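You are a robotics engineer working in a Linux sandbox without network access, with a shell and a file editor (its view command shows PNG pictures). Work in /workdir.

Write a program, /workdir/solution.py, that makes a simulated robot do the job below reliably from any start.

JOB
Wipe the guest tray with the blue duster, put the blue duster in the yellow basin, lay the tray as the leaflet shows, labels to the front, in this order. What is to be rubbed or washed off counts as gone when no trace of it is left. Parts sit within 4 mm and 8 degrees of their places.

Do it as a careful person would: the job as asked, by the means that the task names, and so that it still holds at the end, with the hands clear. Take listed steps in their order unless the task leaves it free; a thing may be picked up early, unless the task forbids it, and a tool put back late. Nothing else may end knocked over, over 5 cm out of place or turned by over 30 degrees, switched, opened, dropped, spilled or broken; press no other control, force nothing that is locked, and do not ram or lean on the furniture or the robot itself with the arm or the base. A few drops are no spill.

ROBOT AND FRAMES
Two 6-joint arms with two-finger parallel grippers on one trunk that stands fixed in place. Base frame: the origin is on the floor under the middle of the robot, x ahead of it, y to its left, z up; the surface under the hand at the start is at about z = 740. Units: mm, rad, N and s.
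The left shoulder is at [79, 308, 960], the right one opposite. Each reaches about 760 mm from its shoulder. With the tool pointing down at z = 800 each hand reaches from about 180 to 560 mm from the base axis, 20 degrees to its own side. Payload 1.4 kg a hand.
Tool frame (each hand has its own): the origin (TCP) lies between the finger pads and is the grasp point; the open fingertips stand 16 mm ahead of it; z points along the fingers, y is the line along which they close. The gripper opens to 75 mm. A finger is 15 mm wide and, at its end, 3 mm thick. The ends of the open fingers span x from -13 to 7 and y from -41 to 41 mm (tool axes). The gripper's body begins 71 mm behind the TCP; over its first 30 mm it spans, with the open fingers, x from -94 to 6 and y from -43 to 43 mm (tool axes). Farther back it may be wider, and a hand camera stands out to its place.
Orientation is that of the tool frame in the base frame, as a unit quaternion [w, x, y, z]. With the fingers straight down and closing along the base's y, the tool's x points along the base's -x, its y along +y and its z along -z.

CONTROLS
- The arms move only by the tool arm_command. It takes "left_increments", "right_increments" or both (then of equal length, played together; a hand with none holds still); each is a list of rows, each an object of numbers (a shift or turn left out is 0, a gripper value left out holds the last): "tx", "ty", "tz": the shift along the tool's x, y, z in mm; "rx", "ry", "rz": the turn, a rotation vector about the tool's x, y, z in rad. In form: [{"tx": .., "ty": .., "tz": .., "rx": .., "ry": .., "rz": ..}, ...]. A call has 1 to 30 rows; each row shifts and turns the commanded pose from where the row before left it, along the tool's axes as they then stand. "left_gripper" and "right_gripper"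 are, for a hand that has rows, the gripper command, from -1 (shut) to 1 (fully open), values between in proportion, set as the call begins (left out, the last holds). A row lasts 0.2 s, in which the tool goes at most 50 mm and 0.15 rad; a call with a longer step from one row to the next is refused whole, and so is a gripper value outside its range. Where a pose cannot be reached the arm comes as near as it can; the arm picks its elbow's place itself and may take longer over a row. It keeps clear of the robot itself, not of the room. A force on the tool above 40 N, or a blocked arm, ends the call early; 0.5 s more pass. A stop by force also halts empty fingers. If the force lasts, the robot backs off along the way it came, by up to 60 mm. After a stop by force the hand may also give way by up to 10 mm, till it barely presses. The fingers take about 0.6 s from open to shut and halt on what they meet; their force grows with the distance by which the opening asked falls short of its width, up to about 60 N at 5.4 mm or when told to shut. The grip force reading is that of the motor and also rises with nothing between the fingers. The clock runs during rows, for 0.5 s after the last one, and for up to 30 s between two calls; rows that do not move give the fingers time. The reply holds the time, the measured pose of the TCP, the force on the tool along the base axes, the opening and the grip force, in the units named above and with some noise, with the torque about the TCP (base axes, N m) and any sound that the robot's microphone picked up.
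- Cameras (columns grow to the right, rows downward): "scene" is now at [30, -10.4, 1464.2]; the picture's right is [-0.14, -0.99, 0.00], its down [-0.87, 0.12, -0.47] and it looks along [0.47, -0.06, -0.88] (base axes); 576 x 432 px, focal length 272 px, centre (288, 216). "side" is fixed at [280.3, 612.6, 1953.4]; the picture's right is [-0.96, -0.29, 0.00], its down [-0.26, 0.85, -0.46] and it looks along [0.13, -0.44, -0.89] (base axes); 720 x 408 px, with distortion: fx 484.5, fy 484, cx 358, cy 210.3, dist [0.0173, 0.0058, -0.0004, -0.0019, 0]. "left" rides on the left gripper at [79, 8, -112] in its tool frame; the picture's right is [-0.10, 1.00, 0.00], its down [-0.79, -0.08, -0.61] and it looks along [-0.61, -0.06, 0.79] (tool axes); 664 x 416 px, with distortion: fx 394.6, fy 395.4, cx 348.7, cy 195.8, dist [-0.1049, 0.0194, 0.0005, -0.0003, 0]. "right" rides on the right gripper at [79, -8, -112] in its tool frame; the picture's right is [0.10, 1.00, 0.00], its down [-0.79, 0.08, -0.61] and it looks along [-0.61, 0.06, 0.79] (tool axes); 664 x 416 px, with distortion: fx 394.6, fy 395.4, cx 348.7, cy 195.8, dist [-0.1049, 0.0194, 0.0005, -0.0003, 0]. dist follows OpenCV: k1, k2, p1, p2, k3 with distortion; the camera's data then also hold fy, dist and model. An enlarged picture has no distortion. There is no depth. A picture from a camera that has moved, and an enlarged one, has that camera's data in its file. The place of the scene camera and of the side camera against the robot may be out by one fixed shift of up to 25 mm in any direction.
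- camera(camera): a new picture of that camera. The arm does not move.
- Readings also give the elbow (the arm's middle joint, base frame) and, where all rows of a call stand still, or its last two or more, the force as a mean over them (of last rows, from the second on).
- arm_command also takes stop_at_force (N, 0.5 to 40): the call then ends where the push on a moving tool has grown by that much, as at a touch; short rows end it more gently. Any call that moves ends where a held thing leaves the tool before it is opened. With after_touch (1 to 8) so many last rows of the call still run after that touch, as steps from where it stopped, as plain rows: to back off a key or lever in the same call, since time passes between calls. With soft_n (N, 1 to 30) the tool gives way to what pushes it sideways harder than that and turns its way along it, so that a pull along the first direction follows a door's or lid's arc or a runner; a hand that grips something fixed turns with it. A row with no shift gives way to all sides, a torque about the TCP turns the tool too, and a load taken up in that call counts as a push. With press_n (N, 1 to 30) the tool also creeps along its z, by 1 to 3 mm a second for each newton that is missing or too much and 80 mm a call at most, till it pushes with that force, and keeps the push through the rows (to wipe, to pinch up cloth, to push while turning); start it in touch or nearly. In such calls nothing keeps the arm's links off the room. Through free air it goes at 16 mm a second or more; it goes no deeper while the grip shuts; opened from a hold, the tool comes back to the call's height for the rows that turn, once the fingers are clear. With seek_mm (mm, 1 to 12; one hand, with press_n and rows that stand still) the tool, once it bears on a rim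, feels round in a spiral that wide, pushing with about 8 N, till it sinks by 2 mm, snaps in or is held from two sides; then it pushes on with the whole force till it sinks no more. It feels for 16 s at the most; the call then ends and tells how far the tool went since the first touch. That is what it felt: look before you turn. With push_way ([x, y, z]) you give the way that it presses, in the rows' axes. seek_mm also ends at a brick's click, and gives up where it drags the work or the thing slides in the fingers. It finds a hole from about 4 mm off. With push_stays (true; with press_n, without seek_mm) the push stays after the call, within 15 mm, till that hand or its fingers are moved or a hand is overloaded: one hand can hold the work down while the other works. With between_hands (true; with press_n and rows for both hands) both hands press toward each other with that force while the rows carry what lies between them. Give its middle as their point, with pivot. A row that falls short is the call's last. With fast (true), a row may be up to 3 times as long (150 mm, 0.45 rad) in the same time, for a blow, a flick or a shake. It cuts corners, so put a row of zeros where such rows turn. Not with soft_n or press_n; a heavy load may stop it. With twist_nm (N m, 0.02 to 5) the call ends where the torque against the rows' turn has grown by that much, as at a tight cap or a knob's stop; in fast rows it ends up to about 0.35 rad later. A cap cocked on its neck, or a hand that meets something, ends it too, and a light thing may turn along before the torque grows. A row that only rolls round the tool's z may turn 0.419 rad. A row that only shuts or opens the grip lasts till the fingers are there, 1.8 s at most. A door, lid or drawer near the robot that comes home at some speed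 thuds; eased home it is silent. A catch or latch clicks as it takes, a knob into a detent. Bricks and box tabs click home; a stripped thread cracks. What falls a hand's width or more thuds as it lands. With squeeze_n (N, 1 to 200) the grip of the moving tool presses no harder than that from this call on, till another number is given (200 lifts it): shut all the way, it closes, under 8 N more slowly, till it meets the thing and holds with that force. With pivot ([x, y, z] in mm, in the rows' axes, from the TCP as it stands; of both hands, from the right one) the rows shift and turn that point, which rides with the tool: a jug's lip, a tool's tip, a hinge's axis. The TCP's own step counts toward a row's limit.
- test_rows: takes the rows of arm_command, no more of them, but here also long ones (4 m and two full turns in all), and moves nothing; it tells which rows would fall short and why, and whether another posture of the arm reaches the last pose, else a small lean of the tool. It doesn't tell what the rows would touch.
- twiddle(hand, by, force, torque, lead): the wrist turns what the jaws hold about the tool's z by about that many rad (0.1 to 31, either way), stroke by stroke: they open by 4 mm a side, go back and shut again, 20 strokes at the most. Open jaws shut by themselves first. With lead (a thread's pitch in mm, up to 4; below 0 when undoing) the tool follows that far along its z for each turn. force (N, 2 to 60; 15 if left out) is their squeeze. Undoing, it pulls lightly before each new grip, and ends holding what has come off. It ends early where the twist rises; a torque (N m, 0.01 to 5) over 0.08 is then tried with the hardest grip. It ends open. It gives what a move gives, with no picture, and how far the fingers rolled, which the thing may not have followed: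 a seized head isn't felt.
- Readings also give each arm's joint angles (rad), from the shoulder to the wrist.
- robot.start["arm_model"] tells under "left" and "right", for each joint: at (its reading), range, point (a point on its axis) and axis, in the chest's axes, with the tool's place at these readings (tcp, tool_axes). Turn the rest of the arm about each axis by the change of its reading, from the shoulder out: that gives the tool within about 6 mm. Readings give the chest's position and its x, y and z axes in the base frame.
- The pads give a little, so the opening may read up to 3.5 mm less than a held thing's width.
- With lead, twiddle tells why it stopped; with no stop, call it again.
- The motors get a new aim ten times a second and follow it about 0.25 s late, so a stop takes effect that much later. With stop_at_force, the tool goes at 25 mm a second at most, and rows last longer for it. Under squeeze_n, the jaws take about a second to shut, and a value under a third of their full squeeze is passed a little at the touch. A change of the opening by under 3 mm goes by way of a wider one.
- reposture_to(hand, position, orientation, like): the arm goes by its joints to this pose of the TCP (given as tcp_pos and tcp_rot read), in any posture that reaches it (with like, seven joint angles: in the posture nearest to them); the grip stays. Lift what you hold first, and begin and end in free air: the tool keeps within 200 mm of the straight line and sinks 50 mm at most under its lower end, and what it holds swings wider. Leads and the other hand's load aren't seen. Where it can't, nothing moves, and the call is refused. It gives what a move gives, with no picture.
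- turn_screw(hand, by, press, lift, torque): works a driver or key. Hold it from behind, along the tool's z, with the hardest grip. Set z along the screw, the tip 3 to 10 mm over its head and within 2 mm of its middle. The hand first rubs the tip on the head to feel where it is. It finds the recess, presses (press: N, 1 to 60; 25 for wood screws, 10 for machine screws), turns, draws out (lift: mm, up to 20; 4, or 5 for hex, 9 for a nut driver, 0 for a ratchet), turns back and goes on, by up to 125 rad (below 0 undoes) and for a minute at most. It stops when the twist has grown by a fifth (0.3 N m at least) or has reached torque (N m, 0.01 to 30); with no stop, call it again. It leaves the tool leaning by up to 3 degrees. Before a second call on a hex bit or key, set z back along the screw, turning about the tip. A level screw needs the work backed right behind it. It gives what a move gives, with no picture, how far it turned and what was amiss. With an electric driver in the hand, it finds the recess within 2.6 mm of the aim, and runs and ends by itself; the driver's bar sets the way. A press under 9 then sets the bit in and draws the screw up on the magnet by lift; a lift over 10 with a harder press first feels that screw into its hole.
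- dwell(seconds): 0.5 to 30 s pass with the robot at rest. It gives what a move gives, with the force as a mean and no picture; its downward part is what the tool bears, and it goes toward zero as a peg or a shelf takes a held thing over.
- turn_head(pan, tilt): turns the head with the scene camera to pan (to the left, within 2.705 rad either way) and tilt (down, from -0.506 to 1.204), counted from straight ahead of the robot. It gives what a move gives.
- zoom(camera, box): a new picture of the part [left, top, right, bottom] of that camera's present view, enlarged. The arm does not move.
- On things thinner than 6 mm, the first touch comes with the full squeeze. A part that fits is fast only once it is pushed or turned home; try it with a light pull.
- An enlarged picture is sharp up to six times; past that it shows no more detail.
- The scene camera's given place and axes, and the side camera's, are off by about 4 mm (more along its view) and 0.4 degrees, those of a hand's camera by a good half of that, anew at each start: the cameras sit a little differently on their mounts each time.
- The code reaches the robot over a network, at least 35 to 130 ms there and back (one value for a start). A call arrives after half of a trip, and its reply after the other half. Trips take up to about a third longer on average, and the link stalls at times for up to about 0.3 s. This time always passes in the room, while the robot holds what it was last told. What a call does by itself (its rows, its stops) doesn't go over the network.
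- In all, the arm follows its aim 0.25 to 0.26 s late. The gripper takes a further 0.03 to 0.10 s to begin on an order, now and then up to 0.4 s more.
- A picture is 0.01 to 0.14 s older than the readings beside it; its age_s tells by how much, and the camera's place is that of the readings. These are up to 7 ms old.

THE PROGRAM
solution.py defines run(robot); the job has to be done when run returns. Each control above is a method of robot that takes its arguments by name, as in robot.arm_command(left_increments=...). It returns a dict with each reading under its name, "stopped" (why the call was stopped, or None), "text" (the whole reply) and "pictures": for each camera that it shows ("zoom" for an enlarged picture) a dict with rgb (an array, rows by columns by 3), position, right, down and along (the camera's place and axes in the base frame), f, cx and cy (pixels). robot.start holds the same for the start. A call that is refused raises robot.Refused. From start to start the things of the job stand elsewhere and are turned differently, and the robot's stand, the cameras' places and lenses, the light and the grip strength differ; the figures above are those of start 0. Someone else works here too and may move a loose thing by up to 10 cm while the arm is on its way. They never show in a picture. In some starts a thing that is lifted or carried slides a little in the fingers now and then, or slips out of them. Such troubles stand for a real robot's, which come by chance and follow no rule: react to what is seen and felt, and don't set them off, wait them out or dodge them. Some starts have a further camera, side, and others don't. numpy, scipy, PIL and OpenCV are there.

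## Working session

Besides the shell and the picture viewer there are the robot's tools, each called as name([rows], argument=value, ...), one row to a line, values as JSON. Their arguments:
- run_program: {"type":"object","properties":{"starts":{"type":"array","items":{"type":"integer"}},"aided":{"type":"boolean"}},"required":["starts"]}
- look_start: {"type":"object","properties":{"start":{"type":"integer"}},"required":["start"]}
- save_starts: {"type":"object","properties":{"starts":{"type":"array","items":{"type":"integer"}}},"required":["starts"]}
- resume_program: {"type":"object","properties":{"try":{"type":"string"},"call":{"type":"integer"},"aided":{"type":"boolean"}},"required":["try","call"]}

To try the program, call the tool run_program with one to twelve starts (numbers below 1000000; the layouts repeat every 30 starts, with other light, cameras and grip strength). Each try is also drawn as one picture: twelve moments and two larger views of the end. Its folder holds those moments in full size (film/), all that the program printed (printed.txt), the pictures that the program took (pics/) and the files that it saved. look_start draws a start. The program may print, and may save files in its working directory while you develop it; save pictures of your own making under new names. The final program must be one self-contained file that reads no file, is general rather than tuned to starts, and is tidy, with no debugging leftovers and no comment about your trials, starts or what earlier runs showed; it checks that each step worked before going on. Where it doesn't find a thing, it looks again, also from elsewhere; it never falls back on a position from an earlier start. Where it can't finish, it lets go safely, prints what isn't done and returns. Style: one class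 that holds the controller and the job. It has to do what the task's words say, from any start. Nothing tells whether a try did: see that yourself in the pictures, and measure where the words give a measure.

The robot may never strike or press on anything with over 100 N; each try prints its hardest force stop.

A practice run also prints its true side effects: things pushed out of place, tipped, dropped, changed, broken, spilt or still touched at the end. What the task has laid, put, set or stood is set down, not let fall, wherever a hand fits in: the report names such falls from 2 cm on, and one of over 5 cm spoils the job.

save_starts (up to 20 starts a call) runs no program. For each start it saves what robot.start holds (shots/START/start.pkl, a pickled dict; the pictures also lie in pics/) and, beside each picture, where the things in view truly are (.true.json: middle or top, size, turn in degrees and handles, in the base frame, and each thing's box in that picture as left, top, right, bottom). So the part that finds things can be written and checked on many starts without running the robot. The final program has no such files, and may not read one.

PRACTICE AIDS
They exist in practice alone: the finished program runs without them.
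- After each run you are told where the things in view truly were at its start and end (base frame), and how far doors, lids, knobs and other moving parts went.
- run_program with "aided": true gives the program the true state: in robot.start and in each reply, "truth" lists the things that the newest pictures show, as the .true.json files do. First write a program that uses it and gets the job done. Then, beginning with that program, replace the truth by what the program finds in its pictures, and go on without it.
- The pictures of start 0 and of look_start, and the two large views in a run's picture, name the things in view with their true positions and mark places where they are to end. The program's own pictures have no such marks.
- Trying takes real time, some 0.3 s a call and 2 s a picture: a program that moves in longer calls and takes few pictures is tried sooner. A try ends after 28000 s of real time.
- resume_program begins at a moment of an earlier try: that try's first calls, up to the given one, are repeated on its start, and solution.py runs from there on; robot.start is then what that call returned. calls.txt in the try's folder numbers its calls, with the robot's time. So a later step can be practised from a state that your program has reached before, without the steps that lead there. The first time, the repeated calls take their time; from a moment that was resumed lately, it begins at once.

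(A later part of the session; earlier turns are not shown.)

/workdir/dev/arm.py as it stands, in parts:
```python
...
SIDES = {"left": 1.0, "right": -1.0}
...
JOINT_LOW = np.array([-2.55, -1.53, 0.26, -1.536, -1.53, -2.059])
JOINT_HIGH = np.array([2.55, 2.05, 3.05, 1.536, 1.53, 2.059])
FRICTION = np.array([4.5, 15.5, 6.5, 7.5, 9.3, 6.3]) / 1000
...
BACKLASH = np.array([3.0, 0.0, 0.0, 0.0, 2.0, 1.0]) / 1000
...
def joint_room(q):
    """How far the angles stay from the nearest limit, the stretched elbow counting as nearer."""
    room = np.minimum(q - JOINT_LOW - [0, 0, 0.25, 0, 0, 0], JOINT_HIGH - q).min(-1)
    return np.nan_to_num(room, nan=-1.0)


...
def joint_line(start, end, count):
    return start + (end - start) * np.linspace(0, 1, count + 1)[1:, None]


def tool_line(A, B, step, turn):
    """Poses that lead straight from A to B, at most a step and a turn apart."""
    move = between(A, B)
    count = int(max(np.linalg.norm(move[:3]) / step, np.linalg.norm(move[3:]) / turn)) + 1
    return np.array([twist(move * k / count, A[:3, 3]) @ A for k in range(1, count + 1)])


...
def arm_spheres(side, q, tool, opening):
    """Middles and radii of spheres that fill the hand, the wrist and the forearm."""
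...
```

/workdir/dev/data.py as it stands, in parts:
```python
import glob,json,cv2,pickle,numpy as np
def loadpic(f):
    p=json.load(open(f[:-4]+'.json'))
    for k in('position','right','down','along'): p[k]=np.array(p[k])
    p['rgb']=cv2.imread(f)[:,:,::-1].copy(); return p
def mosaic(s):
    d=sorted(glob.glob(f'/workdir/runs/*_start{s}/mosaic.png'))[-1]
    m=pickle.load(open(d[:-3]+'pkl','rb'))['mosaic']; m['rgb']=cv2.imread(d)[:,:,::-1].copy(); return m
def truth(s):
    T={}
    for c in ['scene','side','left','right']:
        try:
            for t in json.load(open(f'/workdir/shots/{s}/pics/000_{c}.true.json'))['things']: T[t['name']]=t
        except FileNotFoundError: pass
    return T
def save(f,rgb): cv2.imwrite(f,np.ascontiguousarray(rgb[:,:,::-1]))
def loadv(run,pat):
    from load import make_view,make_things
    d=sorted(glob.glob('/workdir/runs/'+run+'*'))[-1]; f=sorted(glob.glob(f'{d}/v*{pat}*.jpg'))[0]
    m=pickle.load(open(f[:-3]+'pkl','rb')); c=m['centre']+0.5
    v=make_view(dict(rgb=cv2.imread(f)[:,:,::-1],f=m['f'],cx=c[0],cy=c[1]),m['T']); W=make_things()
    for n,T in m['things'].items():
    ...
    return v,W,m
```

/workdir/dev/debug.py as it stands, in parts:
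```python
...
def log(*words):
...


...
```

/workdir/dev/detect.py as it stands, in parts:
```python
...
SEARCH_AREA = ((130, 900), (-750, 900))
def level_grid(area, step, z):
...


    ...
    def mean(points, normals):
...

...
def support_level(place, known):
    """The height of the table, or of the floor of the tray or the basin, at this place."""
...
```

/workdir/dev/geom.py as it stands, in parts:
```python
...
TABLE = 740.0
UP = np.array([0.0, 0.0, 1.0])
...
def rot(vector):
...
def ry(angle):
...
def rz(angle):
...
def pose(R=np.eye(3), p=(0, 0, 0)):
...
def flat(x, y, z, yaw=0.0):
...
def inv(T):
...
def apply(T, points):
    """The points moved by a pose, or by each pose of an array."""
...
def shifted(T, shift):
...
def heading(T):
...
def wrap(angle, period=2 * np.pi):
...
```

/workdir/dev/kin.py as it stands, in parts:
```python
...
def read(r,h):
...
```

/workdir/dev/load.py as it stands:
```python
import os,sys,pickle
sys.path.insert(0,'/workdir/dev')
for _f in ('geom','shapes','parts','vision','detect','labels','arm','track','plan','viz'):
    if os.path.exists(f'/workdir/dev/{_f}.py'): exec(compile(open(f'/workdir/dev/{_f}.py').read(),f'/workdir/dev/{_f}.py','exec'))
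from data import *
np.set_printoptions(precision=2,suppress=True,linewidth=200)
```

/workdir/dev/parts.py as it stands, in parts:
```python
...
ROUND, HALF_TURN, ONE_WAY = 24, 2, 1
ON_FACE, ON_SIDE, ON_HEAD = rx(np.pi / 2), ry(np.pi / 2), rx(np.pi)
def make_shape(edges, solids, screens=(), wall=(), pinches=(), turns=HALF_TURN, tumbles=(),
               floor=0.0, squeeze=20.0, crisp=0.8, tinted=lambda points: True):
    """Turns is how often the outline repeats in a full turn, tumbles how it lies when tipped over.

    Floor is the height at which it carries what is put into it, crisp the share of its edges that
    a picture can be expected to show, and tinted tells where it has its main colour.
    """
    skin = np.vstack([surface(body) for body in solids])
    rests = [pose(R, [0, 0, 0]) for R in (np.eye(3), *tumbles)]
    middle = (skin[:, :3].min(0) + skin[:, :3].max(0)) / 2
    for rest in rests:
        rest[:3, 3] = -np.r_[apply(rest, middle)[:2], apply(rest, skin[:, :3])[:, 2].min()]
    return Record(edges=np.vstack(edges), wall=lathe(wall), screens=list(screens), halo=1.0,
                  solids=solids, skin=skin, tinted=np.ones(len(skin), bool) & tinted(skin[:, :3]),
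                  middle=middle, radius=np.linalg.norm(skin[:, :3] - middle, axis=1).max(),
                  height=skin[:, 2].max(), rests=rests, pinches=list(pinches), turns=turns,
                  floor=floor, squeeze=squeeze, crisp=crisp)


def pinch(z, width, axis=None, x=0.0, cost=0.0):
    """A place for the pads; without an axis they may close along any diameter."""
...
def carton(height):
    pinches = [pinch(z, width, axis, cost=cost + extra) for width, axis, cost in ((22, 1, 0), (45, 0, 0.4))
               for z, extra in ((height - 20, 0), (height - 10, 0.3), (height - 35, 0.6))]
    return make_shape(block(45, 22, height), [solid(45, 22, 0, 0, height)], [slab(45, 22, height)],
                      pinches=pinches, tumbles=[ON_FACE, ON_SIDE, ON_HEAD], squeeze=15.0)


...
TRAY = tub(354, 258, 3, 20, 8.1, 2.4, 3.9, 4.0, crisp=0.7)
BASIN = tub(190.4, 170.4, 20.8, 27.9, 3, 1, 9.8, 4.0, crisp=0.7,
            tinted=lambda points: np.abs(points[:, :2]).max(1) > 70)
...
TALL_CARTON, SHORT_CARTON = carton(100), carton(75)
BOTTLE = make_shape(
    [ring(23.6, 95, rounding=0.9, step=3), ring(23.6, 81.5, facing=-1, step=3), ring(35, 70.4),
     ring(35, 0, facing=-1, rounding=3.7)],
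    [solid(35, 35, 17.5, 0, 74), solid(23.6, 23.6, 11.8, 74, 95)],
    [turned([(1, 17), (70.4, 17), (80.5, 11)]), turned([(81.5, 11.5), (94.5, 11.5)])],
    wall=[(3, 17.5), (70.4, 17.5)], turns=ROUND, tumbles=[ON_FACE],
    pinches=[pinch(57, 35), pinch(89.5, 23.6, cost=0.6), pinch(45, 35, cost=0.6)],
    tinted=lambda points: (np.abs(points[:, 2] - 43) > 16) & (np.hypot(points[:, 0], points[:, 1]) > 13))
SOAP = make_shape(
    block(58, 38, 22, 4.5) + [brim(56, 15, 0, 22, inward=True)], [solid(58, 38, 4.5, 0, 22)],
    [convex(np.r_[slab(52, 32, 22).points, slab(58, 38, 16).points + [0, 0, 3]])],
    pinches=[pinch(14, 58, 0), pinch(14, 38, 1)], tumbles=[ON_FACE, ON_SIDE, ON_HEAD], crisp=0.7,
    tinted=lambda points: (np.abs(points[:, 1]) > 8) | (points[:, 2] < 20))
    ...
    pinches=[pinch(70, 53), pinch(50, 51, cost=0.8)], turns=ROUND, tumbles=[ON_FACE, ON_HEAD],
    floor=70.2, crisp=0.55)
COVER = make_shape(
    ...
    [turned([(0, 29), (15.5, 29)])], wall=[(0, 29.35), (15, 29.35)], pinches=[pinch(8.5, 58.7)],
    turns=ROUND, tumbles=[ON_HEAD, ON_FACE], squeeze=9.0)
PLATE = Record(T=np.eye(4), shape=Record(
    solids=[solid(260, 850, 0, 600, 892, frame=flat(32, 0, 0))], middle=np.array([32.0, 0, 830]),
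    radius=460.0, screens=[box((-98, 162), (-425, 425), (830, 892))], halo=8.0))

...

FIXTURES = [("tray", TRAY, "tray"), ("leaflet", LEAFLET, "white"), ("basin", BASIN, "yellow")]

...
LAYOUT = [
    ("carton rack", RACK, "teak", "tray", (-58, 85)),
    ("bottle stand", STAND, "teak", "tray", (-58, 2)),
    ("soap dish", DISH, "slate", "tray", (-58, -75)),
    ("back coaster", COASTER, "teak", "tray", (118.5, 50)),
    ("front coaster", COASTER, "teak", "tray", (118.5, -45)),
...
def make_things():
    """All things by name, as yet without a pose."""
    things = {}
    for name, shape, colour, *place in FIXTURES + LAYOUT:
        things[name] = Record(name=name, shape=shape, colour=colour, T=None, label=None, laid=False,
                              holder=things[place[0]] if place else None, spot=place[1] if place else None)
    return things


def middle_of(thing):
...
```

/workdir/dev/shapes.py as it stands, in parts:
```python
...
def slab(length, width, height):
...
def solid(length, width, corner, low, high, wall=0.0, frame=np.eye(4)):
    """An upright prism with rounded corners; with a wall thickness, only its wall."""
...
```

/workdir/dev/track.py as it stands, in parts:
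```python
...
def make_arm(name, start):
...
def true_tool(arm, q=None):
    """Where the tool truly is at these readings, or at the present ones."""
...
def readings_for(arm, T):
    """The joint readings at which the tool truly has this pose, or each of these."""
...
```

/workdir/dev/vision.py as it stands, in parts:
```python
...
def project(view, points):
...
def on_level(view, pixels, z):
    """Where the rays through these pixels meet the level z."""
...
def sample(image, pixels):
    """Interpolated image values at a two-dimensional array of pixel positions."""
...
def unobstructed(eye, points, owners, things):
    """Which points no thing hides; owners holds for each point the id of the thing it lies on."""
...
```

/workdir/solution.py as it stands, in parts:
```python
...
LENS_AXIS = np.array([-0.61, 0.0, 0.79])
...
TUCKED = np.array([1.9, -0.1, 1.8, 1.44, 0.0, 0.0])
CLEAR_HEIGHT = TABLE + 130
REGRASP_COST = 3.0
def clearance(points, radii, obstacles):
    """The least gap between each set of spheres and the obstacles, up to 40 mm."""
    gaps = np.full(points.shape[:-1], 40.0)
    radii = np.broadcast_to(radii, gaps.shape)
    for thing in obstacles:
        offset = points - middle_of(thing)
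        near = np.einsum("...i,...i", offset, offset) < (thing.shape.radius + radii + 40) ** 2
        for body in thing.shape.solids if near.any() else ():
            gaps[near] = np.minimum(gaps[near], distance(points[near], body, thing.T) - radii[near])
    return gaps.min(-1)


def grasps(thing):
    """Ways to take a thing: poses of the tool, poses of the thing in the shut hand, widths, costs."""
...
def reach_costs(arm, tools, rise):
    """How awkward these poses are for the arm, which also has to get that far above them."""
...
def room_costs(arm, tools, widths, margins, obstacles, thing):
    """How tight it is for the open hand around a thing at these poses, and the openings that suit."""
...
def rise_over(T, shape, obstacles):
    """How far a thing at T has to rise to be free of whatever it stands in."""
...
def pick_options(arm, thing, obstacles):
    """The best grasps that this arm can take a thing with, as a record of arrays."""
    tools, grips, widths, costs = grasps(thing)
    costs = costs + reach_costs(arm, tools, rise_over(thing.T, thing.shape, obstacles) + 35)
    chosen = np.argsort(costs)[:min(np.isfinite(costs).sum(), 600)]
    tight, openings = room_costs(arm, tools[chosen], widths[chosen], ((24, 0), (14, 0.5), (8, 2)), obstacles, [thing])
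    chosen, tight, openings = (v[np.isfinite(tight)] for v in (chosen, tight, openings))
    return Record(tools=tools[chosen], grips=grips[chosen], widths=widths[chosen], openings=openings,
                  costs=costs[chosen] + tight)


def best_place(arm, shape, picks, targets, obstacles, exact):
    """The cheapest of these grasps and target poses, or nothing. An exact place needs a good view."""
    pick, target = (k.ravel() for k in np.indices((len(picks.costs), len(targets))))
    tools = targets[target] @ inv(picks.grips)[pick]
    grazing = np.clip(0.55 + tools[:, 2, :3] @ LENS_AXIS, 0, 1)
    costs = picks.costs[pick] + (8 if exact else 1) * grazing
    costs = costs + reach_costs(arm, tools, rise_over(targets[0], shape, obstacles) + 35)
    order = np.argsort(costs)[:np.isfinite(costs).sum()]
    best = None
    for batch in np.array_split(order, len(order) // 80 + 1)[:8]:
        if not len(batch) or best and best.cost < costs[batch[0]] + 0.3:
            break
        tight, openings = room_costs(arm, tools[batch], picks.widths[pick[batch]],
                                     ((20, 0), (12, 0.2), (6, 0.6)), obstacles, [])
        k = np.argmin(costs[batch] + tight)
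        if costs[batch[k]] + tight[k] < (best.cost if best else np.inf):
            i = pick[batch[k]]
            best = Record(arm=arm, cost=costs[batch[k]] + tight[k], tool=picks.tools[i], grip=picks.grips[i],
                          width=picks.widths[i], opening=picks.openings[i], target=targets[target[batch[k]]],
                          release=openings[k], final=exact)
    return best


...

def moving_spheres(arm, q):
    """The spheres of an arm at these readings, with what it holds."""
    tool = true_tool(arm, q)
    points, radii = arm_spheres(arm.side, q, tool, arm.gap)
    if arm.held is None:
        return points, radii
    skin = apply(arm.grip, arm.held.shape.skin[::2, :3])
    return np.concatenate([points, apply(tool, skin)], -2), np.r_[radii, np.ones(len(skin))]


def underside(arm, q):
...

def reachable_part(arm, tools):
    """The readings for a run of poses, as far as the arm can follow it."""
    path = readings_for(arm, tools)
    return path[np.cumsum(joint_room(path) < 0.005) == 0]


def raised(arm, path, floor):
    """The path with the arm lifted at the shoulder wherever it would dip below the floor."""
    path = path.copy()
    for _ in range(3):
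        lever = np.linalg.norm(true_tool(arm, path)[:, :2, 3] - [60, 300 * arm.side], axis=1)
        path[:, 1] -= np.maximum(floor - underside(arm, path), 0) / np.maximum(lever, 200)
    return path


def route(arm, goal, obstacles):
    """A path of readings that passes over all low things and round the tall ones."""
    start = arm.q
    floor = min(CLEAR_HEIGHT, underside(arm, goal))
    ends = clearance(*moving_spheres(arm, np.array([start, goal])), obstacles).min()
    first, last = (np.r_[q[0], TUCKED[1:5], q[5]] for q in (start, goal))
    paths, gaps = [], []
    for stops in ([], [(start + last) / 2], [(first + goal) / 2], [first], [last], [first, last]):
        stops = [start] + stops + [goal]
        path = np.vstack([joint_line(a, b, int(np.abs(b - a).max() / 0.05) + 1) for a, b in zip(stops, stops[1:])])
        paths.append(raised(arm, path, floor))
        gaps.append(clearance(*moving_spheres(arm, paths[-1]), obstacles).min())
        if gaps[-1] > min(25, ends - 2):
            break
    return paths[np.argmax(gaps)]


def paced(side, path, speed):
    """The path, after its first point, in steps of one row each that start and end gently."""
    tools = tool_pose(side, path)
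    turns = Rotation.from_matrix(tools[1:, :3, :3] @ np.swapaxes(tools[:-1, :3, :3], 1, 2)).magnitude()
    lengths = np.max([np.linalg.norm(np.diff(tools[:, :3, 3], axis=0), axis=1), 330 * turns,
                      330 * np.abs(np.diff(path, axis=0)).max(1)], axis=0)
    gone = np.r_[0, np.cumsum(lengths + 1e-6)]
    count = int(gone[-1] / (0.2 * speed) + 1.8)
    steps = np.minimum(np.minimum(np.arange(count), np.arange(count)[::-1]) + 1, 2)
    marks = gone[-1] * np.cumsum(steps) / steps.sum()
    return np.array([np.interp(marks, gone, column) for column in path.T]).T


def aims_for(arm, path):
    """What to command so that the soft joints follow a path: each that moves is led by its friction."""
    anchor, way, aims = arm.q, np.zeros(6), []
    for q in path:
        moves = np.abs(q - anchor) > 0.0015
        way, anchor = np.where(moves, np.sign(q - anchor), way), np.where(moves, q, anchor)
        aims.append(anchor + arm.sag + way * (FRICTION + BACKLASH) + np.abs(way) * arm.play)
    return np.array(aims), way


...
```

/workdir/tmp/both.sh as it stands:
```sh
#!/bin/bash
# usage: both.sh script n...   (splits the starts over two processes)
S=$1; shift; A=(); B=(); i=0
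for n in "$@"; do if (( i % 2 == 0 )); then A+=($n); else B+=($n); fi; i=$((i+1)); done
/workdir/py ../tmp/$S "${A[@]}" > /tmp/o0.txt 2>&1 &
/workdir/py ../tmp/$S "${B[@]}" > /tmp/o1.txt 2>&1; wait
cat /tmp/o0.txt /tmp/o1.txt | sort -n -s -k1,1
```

```bash
cd /workdir
cat > dev/cloth.py <<'E'


# ---------------------------------------------------------------- the duster and the dirt

FLOOR_HALF = np.array([169.0, 121.0])
RUB_HALF = FLOOR_HALF - 42


def find_duster(view, known):
    """The pose of the largest deep blue patch that has about the duster's size, or nothing."""
    red, green, blue = np.log(view.smooth + 6).transpose(2, 0, 1)
    mask = cv2.morphologyEx(np.uint8((blue - green > 0.5) & (blue - red > 0.55)), cv2.MORPH_OPEN, np.ones((5, 5)))
    found = []
    for border in cv2.findContours(mask, cv2.RETR_EXTERNAL, cv2.CHAIN_APPROX_NONE)[0]:
        points = on_level(view, border[:, 0], TABLE + 14)[:, :2].astype(np.float32)
        moments = cv2.moments(points)
        if 2500 < moments["m00"] < 45000:
            middle = np.array([moments["m10"], moments["m01"], TABLE * moments["m00"]]) / moments["m00"]
            yaw = wrap(np.radians(cv2.minAreaRect(points)[2]), np.pi / 2)
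            found.append((moments["m00"], flat(*middle[:2], support_level(middle, known), yaw)))
    return max(found, key=lambda entry: entry[0])[1] if found else None


def find_marks(view, tray, known):
    """Places on the tray's floor, in its own axes, that are darker than all around, and by how much."""
    grid = level_grid(np.c_[-FLOOR_HALF, FLOOR_HALF], 0.7, TRAY.floor)
    points = apply(tray.T, grid.reshape(-1, 3)).reshape(grid.shape)
    light = cv2.GaussianBlur(np.log(sample(view.rgb, project(view, points)[0]).mean(-1) + 5), (0, 0), 1.3)
    depth = cv2.morphologyEx(light, cv2.MORPH_BLACKHAT, np.ones((15, 15)))
    depth -= cv2.medianBlur(cv2.blur(depth, (15, 15)), 5) / 2
    peaks = (depth == cv2.dilate(depth, np.ones((9, 9)))) & (np.abs(grid[..., :2]) < FLOOR_HALF - 16).all(-1)
    peaks &= depth > np.clip(8 * np.median(np.abs(depth)), 0.02, 0.05)
    shown = unobstructed(view.T[:3, 3], points[peaks], np.zeros(peaks.sum()), known)
    return np.c_[grid[peaks][:, :2], depth[peaks]][shown]


def patch_around(middle, half, rounds):
    """A rectangle to rub over, kept so far from the rim that the duster does not push the tray."""
    half = np.minimum(half, RUB_HALF)
    middle = np.clip(middle, half - RUB_HALF, RUB_HALF - half)
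    return Record(low=middle - half, high=middle + half, rounds=rounds)


def patches_for(marks):
    """Patches that cover these marks, with the more rounds the darker the mark."""
    patches = []
    for x, y, depth in marks[np.argsort(-marks[:, 2])]:
        if not any(np.abs(np.clip([x, y], -RUB_HALF, RUB_HALF) - (patch.low + patch.high) / 2).max() < 24
                   for patch in patches):
            patches.append(patch_around(np.array([x, y]), np.array([22.0, 22.0]), 3 + int(12 * depth)))
    return patches


def strokes(patch):
    """The corners of a path that runs to and fro over a patch both ways, and round its edge."""
    (x0, y0), (x1, y1) = patch.low, patch.high
    xs, ys = (np.linspace(a, b, int((b - a) / 32) + 2) for a, b in ((x0, x1), (y0, y1)))
    along = [(x, y) for k, y in enumerate(ys) for x in (x0, x1)[::(-1) ** k]]
    across = [(x, y) for k, x in enumerate(xs) for y in (y1, y0)[::(-1) ** k]]
    return np.array((along + across + [(x1, y0), (x0, y0)]) * patch.rounds)
E
python3 - <<'E'
s=open('/workdir/dev/parts.py').read()
s=s.replace('''floor=0.0, squeeze=20.0, crisp=0.8, tinted=lambda points: True):''','''floor=0.0, squeeze=20.0, play=2.5, crisp=0.8, tinted=lambda points: True):''')
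s=s.replace('''    Floor is the height at which it carries what is put into it, crisp the share of its edges that
    a picture can be expected to show, and tinted tells where it has its main colour.''','''    Floor is the height at which it carries what is put into it, play how far it may be off as it
    enters its own place, crisp the share of its edges that a picture can be expected to show, and
    tinted tells where it has its main colour.''')
s=s.replace("floor=floor, squeeze=squeeze, crisp=crisp)","floor=floor, squeeze=squeeze, play=play, crisp=crisp)")
s=s.replace("tumbles=[ON_FACE, ON_SIDE, ON_HEAD], squeeze=15.0)","tumbles=[ON_FACE, ON_SIDE, ON_HEAD], squeeze=15.0, play=1.0)")
s=s.replace("turns=ROUND, tumbles=[ON_FACE],\n","turns=ROUND, tumbles=[ON_FACE], play=1.4,\n")
s=s.replace("floor=70.2, crisp=0.55)","floor=70.2, play=2.0, crisp=0.55)")
s=s.replace("tumbles=[ON_HEAD, ON_FACE], squeeze=9.0)","tumbles=[ON_HEAD, ON_FACE], squeeze=9.0, play=1.2)")
s=s.replace('''PLATE = Record(''','''DUSTER = make_shape([np.zeros((0, 13))], [solid(100, 100, 10, 0, 18)], [slab(104, 104, 18)],
                    pinches=[pinch(11, 31, 0), pinch(11, 31, 1)], turns=4, squeeze=200.0)
PLATE = Record(''')
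s=s.replace('("basin", BASIN, "yellow")]','("basin", BASIN, "yellow"),\n            ("duster", DUSTER, "blue")]')
s=s.replace("T=None, label=None, laid=False,","T=None, label=np.zeros(180), tries=0,")
s+='''

def seat_in(thing, T):
    """Where the leaflet wants a thing whose holder stands at T, the latter turned to the front."""
    return T @ flat(*thing.spot, thing.holder.shape.floor)


def due_pose(thing):
    """The place that the leaflet gives to a thing, by the tray."""
    return seat_in(thing, due_pose(thing.holder)) if thing.holder else thing.T


def home_pose(thing):
    """The same by its holder, as that stands."""
    holder = thing.holder
    front = heading(due_pose(holder))
    turn = 0.0 if holder.shape.turns == ROUND else wrap(heading(holder.T) - front, np.pi)
    return seat_in(thing, flat(*holder.T[:3, 3], front + turn))
'''
open('/workdir/dev/parts.py','w').write(s)

s=open('/workdir/dev/plan.py').read()
s=s.replace("obstacles, [thing])\n    chosen, tight","obstacles,\n                                 [] if thing.shape is DUSTER else [thing])\n    chosen, tight")
a=s.index('def best_place'); b=s.index('def moving_spheres')
s=s[:a]+'''def best_place(arm, shape, picks, targets, obstacles, final):
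    """The cheapest of these grasps and target poses, or nothing. A final place needs a good view."""
    pick, target = (k.ravel() for k in np.indices((len(picks.costs), len(targets))))
    tools = targets[target] @ inv(picks.grips)[pick]
    grazing = np.clip(0.55 + tools[:, 2, :3] @ LENS_AXIS, 0, 1)
    costs = picks.costs[pick] + (8 / shape.play if final else 1) * grazing
    costs = costs + reach_costs(arm, tools, rise_over(targets[0], shape, obstacles) + 35)
    order = np.argsort(costs)[:np.isfinite(costs).sum()]
    best = None
    for batch in np.array_split(order, len(order) // 80 + 1)[:12]:
        if not len(batch) or best and best.cost < costs[batch[0]] + 0.3:
            break
        tight, openings = room_costs(arm, tools[batch], picks.widths[pick[batch]],
                                     ((20, 0), (12, 0.2), (6, 0.6)), obstacles, [])
        k = np.argmin(costs[batch] + tight)
        if costs[batch[k]] + tight[k] < (best.cost if best else np.inf):
            i = pick[batch[k]]
            best = Record(arm=arm, cost=costs[batch[k]] + tight[k], tool=picks.tools[i], grip=picks.grips[i],
                          width=picks.widths[i], opening=picks.openings[i], target=targets[target[batch[k]]],
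                          release=openings[k], final=final)
    return best


def cheapest(moves):
    return min((move for move in moves if move), key=lambda move: move.cost, default=None)


def radius_from(arm, places):
    return np.linalg.norm(places[..., :2] - [60, 300 * arm.side], axis=-1)


def free_spots(giver, taker, shape, obstacles, region):
    """Roomy places on the table or the tray where one arm can leave a thing for another, or itself."""
    places = level_grid(SEARCH_AREA, 15, TABLE).reshape(-1, 3)
    places = places[(places[:, :2] @ region[:, :2].T + region[:, 2] < -10).all(1)]
    around = np.r_[[[0, 0, 12]], 25 * rz(np.arange(8) * np.pi / 4)[:, :, 0] + 30 * UP,
                   70 * rz(np.arange(8) * np.pi / 4)[:, :, 0] + 60 * UP]
    costs = sum(np.clip(1 - clearance(places[:, None] + point, 0.0, obstacles) / 30, 0, 1) for point in around) / 2
    for arm, far in ((giver, 450), (taker, 400)):
        costs += (np.maximum(radius_from(arm, places) - far, 0) + np.maximum(260 - radius_from(arm, places), 0)) / 80
    spots = []
    while len(spots) < 8 and np.isfinite(costs.min()):
        place = places[costs.argmin()]
        costs[np.linalg.norm(places - place, axis=1) < 20 + shape.radius / 3] = np.inf
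        spots.append(np.r_[place[:2], support_level(place, obstacles)])
    return spots


def stages_at(spot, shape, rest, obstacles):
    """The poses in which a thing can lie at a spot in this way, well apart from all else."""
    poses = flat(*spot, np.arange(24) * np.pi / 12) @ rest
    points = apply(poses, shape.skin[:, :3])
    points[..., 2] = np.maximum(points[..., 2], TABLE + 16)
    return poses[clearance(points, 0.0, obstacles) > 10]


def plan_move(arms, thing, targets, obstacles, region):
    """The next move of a thing towards one of the targets: straight there, or to where it is regrasped."""
    def direct(options):
        return cheapest(best_place(arm, thing.shape, picks, targets, obstacles, True)
                        for arm, picks in zip(arms, options) if len(picks.costs))

    options = [pick_options(arm, thing, obstacles) for arm in arms]
    best = direct(options)
    giver, picks = min(zip(arms, options), key=lambda pair: pair[1].costs.min(initial=np.inf))
    if not len(picks.costs):
        return None
    least = picks.costs.min() + REGRASP_COST
    taker = min(arms, key=lambda arm: radius_from(arm, targets[0, :3, 3]))
    spots = free_spots(giver, taker, thing.shape, obstacles, region) if not best or best.cost > least + 1 else []
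    rests = thing.shape.rests[:1] if thing.T[2, 2] > -0.5 else thing.shape.rests
    budget = 14
    for spot, rest in ((spot, rest) for spot in spots for rest in rests):
        stages = stages_at(spot, thing.shape, rest, obstacles)
        for _ in range(4):
            move = len(stages) and best_place(giver, thing.shape, picks, stages, obstacles, False)
            if not move or not budget or best and best.cost < move.cost + REGRASP_COST + 1:
                break
            budget -= 1
            staged = Record(shape=thing.shape, T=move.target)
            onward = direct([pick_options(arm, staged, obstacles) for arm in arms])
            move.cost += REGRASP_COST + (onward.cost if onward else np.inf)
            best = cheapest([best, move if onward else None])
            stages = stages[np.linalg.norm(stages - move.target, axis=(1, 2)) > 0.6]
    return best


def viewpoint(arm, tool, point, opening, obstacles):
    """Readings near a tool pose at which the hand is above all things and its camera sees a point."""
    lean = np.cross(tool[:3, 2], -UP)
    R = np.array([rot(share * lean + turn * UP) @ tool[:3, :3]
                  for share in (0, 0.3, 0.6, 1.0) for turn in (0, -0.4, 0.4, -0.9, 0.9)])
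    seen = arm.mount[:3, 3] + np.outer([190, 230, 270, 310, 350, 400, 460], [-0.39, 0.0, 0.92])
    tools = pose(R[:, None], point - np.einsum("rij,dj->rdi", R, seen)).reshape(-1, 4, 4)
    q = readings_for(arm, tools)
    tools, q = tools[joint_room(q) > 0.04], q[joint_room(q) > 0.04]
    if not len(q):
        return None
    points, radii = arm_spheres(arm.side, q, tools, opening)
    costs = (np.linalg.norm(q - readings_for(arm, tool), axis=1) + np.linalg.norm(tools[:, :3, 3] - point, axis=1) / 100
             + np.maximum(CLEAR_HEIGHT - 8 - (points[..., 2] - radii).min(1), 0) / 8
             + np.maximum(20 - clearance(points, radii, obstacles), 0))
    return q[np.nanargmin(costs)]


def leaning_tools(arm, places):
    """Tool poses at these places that point down, and lean outward as far as the reach needs."""
    offsets = places[..., :2] - [60, 300 * arm.side]
    lean = np.clip((radius_from(arm, places) - 420) / 260, 0, 1)
    return pose(rz(np.arctan2(offsets[..., 1], offsets[..., 0])) @ ry(np.pi - lean), places)


'''+s[b:]
a=s.index('def reachable_part'); b=s.index('def paced')
s=s[:a]+'''def reachable_part(arm, tools):
    """The readings for a run of poses, as far as the arm can follow it."""
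    path = readings_for(arm, tools)
    room = np.nan_to_num(np.minimum(path - JOINT_LOW - [0, 0, 0.15, 0, 0, 0], JOINT_HIGH - path).min(-1), nan=-1)
    return path[np.cumsum(room < 0) == 0]


def raised(arm, path):
    """The path with the arm lifted at the shoulder wherever it would not pass over all things."""
    path = path.copy()
    for _ in range(3):
        lever = radius_from(arm, true_tool(arm, path)[:, :3, 3])
        path[:, 1] -= np.maximum(CLEAR_HEIGHT - 10 - underside(arm, path), 0) / np.maximum(lever, 200)
    return path


def ascent(arm, q):
    """A path from these readings straight up, until the hand and its load are above all things."""
    tool = true_tool(arm, q)
    height = max(CLEAR_HEIGHT - 10 - underside(arm, q), 0)
    path = np.vstack([q, reachable_part(arm, tool_line(tool, shifted(tool, height * UP), 10.0, 0.1))])
    return np.vstack([path, raised(arm, path[-1:])])


def route(arm, start, goal, obstacles):
    """A path of readings that goes up, over all low things and round the tall ones, and down."""
    up, down = ascent(arm, start), ascent(arm, goal)[::-1]
    start, goal = up[-1], down[0]
    ends = clearance(*moving_spheres(arm, np.array([start, goal])), obstacles).min()
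    first, last = (np.r_[q[0], TUCKED[1:5], q[5]] for q in (start, goal))
    paths, gaps = [], []
    for stops in ([], [(start + last) / 2], [(first + goal) / 2], [first], [last], [first, last]):
        stops = [start] + stops + [goal]
        paths.append(raised(arm, np.vstack([joint_line(a, b, int(np.abs(b - a).max() / 0.05) + 1)
                                            for a, b in zip(stops, stops[1:])])))
        gaps.append(clearance(*moving_spheres(arm, paths[-1]), obstacles).min())
        if gaps[-1] > min(25, ends - 2):
            break
    return up, paths[np.argmax(gaps)], down


'''+s[b:]
s=s.replace("        aims.append(anchor + arm.sag + way * (FRICTION + BACKLASH) + np.abs(way) * arm.play)\n    return np.array(aims), way","        aims.append(anchor + arm.sag + way * (FRICTION + BACKLASH) + np.abs(way) * arm.play)\n    return np.clip(aims, JOINT_LOW - 0.03, JOINT_HIGH + 0.03), way")
open('/workdir/dev/plan.py','w').write(s)
E
sed -i "s/'labels','arm'/'labels','cloth','arm'/" dev/load.py
cat > tmp/plan.py <<'E'
import sys; sys.path.insert(0,'/workdir/tmp')
from load import *
start=pickle.load(open('/workdir/shots/0/start.pkl','rb'))
for s in map(int,sys.argv[1:]):
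    T,P=pickle.load(open(f'/workdir/tmp/w{s}.pkl','rb')); W=make_things()
    for n,(t,i) in P.items(): W[n].T=t
    arms=[make_arm(n,start) for n in SIDES]; rng=np.random.default_rng(s)
    known=lambda x=None:[t for t in W.values() if t.T is not None and t is not x]
    region=ConvexHull(np.vstack([apply(t.T,t.shape.skin[:,:3])[:,:2] for t in known()])).equations
    out=[]; t0=time.time()
    for row in LAYOUT:
        t=W[row[0]]
        if t.T is None: t.T=home_pose(t); out.append('?'); continue
        lab=t.shape in (BOTTLE,TALL_CARTON,SHORT_CARTON,SOAP) if 0 else any(t.shape is k for k in (BOTTLE,TALL_CARTON,SHORT_CARTON,SOAP))
        yaws=np.arange(t.shape.turns)*2*np.pi/t.shape.turns
        if lab: yaws=rng.choice(yaws,1)
        tg=home_pose(t)@pose(rz(yaws)); o=''
        for k in range(4):
            m=plan_move(arms,t,tg,known(t)+[PLATE],region)
            if not m: o+='FAIL'; t.T=tg[0]; break
            o+='%s%d/%d'%(m.arm.name[0],np.degrees(np.arccos(-m.tool[2,2])),m.cost)+('' if m.final else '>')
            if viewpoint(m.arm,m.tool,middle_of(t),m.opening,known()+[PLATE]) is None: o+='NOVIEW'
            t.T=m.target
            if m.final: break
        out.append(o)
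    print(s,'%.0fs'%(time.time()-t0),' '.join(out))
E
tmp/both.sh plan.py $(seq 0 29)
```

```text
Traceback (most recent call last):
  File "/workdir/dev/../tmp/plan.py", line 19, in <module>
    m=plan_move(arms,t,tg,known(t)+[PLATE],region)
  File "/workdir/dev/plan.py", line 155, in plan_move
    options = [pick_options(arm, thing, obstacles) for arm in arms]
               ~~~~~~~~~~~~^^^^^^^^^^^^^^^^^^^^^^^
  File "/workdir/dev/plan.py", line 84, in pick_options
    costs = costs + reach_costs(arm, tools, rise_over(thing.T, thing.shape, obstacles) + 35)
                                            ~~~~~~~~~^^^^^^^^^^^^^^^^^^^^^^^^^^^^^^^^^
  File "/workdir/dev/plan.py", line 77, in rise_over
    if other.shape.floor and clearance(probe_points, 0.0, [other]) < 8]
       ^^^^^^^^^^^^^^^^^
AttributeError: 'types.SimpleNamespace' object has no attribute 'floor'
Traceback (most recent call last):
  File "/workdir/dev/../tmp/plan.py", line 19, in <module>
    m=plan_move(arms,t,tg,known(t)+[PLATE],region)
  File "/workdir/dev/plan.py", line 155, in plan_move
    options = [pick_options(arm, thing, obstacles) for arm in arms]
               ~~~~~~~~~~~~^^^^^^^^^^^^^^^^^^^^^^^
  File "/workdir/dev/plan.py", line 84, in pick_options
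    costs = costs + reach_costs(arm, tools, rise_over(thing.T, thing.shape, obstacles) + 35)
                                            ~~~~~~~~~^^^^^^^^^^^^^^^^^^^^^^^^^^^^^^^^^
  File "/workdir/dev/plan.py", line 77, in rise_over
    if other.shape.floor and clearance(probe_points, 0.0, [other]) < 8]
       ^^^^^^^^^^^^^^^^^
AttributeError: 'types.SimpleNamespace' object has no attribute 'floor'
```

```bash
cd /workdir; sed -i 's/radius=460.0, screens=/radius=460.0, floor=0.0, screens=/' dev/parts.py; tmp/both.sh plan.py $(seq 0 29)
```

```text
0 10s l0/5>r0/1 l22/2 FAIL r0/1 r0/1 l0/3>r0/0 l37/3 l0/3>r15/0 l30/1 l22/0 r24/3 l7/0 l22/6>l15/2 r7/0 r52/4 r0/0 r22/1
1 4s l7/1 l0/1 l17/5 r0/1 r52/7 l0/0 l14/0 l22/0 l0/0 l0/0 l45/4 l0/0 l17/5 r0/0 l30/1 r0/0 r22/1
2 3s l29/7 l0/1 l15/2 r30/3 r0/1 l0/0 l7/0 l22/0 l0/0 l15/0 l7/0 l7/0 FAIL r0/0 r7/0 FAIL r14/0
3 3s l10/3 l0/1 FAIL r0/1 r0/1 l7/0 l22/1 l7/0 l61/11 l0/0 l30/1 l0/0 l37/5 r7/0 r22/1 r52/8 r30/1
4 3s l15/1 l7/1 l30/3 r0/1 r37/4 l7/0 l7/0 l22/2 l0/0 l22/1 l15/0 l0/0 l30/6>l15/2 r15/0 r0/0 r37/4 r0/0
5 5s l22/3 l15/3 l45/5 r0/1 r45/6 l37/3 l0/3>r7/0 l7/3>r15/0 l29/2 l15/0 l30/2 l7/0 l22/6>l15/2 r52/4 r30/1 r30/3 r0/0
6 4s l15/2 l0/2 FAIL r0/1 r0/1 l17/2 l30/2 l7/0 l22/0 l7/0 l0/0 l22/1 l30/7>l0/3 r60/6 r0/0 r30/3 r0/0
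7 4s l15/1 l0/1 l29/3 r7/2 FAIL r22/1 l30/2 l14/0 l0/0 l7/0 l0/0 l14/0 l30/6>l15/2 r22/0 r22/0 r37/4 r30/3
8 4s l0/1 l7/1 l37/5 r0/1 r0/1 l0/0 l37/5>l0/0 l0/0 l0/0 l17/2 l0/0 l7/0 l30/6>l15/2 r30/2 r29/1 r37/4 r0/0
9 4s l14/1 l0/1 l29/4 r0/1 l22/2 l0/0 l14/2 l45/5>l7/0 l0/0 l0/0 l0/0 l0/0 FAIL r0/0 r7/0 r30/3 r30/3
10 3s l0/1 l0/3 l15/2 r0/1 FAIL l17/2 l14/0 l22/0 l0/0 l0/0 l0/0 l0/0 l7/5>l15/2 r29/1 r60/6 r0/0 r22/2
11 4s l0/1 l0/1 FAIL r0/1 r45/5 l14/0 l7/0 l0/0 l7/0 l7/0 l0/0 l0/0 FAIL l22/0 r7/0 r22/1 r0/0
12 4s l0/1 l0/1 FAIL r0/1 r0/1 l0/0 l15/0 l7/0 l0/0 l0/0 ? l0/0 FAIL r0/0 r0/0 r0/0 r0/0
13 3s l0/1 l0/1 FAIL r22/3 r0/2 l0/0 l15/1 l30/2 l0/0 l0/0 l0/0 l22/0 l37/7>l15/2 r60/6 r22/0 r0/0 r0/0
14 4s l0/1 l7/1 l14/2 r0/1 FAIL l15/0 l30/3>l0/0 l22/1 l7/0 l0/0 l0/0 l0/0 FAIL r0/0 r14/0 r0/0 r0/0
15 4s l7/1 l0/1 FAIL r30/3 r37/4 l14/2 l22/3 l60/7>l15/0 l15/0 l37/4 l0/0 l22/1 l0/5>l15/2 r37/1 r44/3 FAIL r0/0
16 2s l37/3 l0/1 l0/1 r45/6 r0/1 l0/0 l0/0 l15/0 l7/0 l0/0 l0/0 l0/0 l15/3 r0/0 r52/4 r22/1 r0/0
17 2s l0/1 l0/1 l29/4 r29/3 FAIL l0/0 l37/3 l15/0 l0/0 l0/0 l22/0 l0/0 FAIL r30/1 l29/1 r37/4 r0/0
18 3s l0/1 l7/3 l7/1 r0/1 r30/3 l15/0 l22/3 l0/0 l7/0 l0/0 l0/0 l0/0 FAIL r0/0 r60/6 r0/0 r0/0
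19 5s l7/1 l0/1 FAIL r52/7 r30/4 l15/0 l30/5>l22/1 r45/6>l7/0 l0/0 l7/0 l0/0 l14/0 l14/2 r0/0 r52/4 r37/4 r30/1
20 5s l7/1 l0/3 l14/2 r0/1 r0/1 l15/0 l14/1 l45/5>l7/0 l0/0 l0/0 l0/0 l0/0 l0/9>r17/6 r60/6 r14/0 r0/0 r0/0
21 3s l14/1 l7/2 l15/2 r29/4 FAIL l0/0 l0/0 l45/5 l0/0 l7/0 l22/1 l37/2 l45/12>l15/2 r7/0 r22/0 r22/1 r0/0
22 3s l22/3 l0/1 l0/1 r37/4 l0/1 l0/0 l31/3 l0/0 l45/4 l7/0 ? ? FAIL r22/0 r22/0 r0/0 r0/0
23 5s l22/2 l0/1 l7/2 r0/1 FAIL l7/2 l7/0 l30/4>l7/0 l0/0 l0/0 l0/0 l0/0 l14/12>r20/9 r15/0 r22/0 r0/0 r30/3
24 2s l14/2 l7/2 l7/2 r0/2 r30/4 l0/0 l7/0 l0/0 l7/0 l0/0 l0/0 l0/0 l45/5 r14/0 r52/4 r22/1 r0/0
25 3s l29/3 l0/1 l52/8 r0/1 r0/1 l7/0 l14/0 l7/0 l0/0 l37/1 l0/0 l22/2 l14/3 r30/1 r37/2 FAIL r0/0
26 3s l0/1 l0/1 l22/2 r0/1 r0/1 ? l7/1 l0/0 l0/0 l7/0 l0/0 l30/2 FAIL r0/0 r15/0 r0/0 r45/6
27 4s l7/1 l30/9>l0/1 FAIL r0/1 r0/1 l0/0 l15/2 l7/0 l0/0 l0/0 l0/0 l0/0 FAIL r37/2 r0/0 r0/0 r0/0
28 2s l0/1 l0/1 FAIL r0/1 r0/1 l7/0 l17/2 l15/0 l0/0 l14/0 l0/0 l0/0 l15/3 r22/0 r37/2 r37/4 r0/0
29 3s l0/1 l0/1 l0/1 r0/1 r22/3 l24/3 l14/3 ? ? l7/0 l0/0 l0/0 FAIL r0/0 r14/0 r0/0 r0/0
```

```bash
cd /workdir; cat > tmp/t.py <<'E'
from load import *
start=pickle.load(open('/workdir/shots/0/start.pkl','rb'))
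for s in range(30):
    T,P=pickle.load(open(f'/workdir/tmp/w{s}.pkl','rb')); W=make_things()
    for n,(t,i) in P.items(): W[n].T=t
    arms=[make_arm(n,start) for n in SIDES]
    known=lambda x=None:[t for t in W.values() if t.T is not None and t is not x]
    for row in LAYOUT:
        t=W[row[0]]
        if t.T is not None:
            o=[pick_options(a,t,known(t)+[PLATE]) for a in arms]
            if not any(len(p.costs) for p in o):
                a=min(arms,key=lambda a:radius_from(a,t.T[:3,3])); d=t.T[:2,3]-[60,300*a.side]
                tools,grips,widths,costs=grasps(t); rc=reach_costs(a,tools,35)+costs
                free=pick_options(a,t,[])
                print(s,t.name,t.T[:2,3].round(),'r',int(np.linalg.norm(d)),'relyaw',int(np.degrees(wrap(heading(t.T)-np.arctan2(d[1],d[0]),np.pi))),'reach',np.isfinite(rc).sum(),'free',len(free.costs))
        t.T=home_pose(t)
E
./py ../tmp/t.py
```

```text
0 soap dish [679. 380.] r 624 relyaw 82 reach 0 free 0
2 back cover [ 763. -292.] r 702 relyaw 0 reach 3 free 0
3 soap dish [785. 236.] r 728 relyaw 15 reach 1 free 0
6 soap dish [669. 231.] r 613 relyaw -85 reach 0 free 0
7 front coaster [ 704. -305.] r 643 relyaw 0 reach 20 free 13
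10 front coaster [ 761. -207.] r 707 relyaw -7 reach 4 free 0
11 soap dish [748. 271.] r 688 relyaw 70 reach 0 free 0
13 soap dish [733. 328.] r 673 relyaw -69 reach 0 free 0
14 front coaster [ 757. -172.] r 708 relyaw -10 reach 3 free 0
15 soap dish [642. 381.] r 587 relyaw 76 reach 0 free 0
15 back cover [ 789. -289.] r 729 relyaw 0 reach 0 free 0
17 front coaster [ 797. -348.] r 738 relyaw 3 reach 0 free 0
17 soap [743. 488.] r 708 relyaw 85 reach 3 free 0
19 soap dish [731. 356.] r 672 relyaw 68 reach 0 free 0
21 front coaster [727. -76.] r 703 relyaw -18 reach 4 free 0
23 front coaster [ 715. -309.] r 654 relyaw 0 reach 17 free 10
25 back cover [ 780. -363.] r 723 relyaw 4 reach 0 free 0
27 soap dish [653. 256.] r 595 relyaw 77 reach 0 free 0
28 soap dish [599. 619.] r 626 relyaw 82 reach 0 free 0
```

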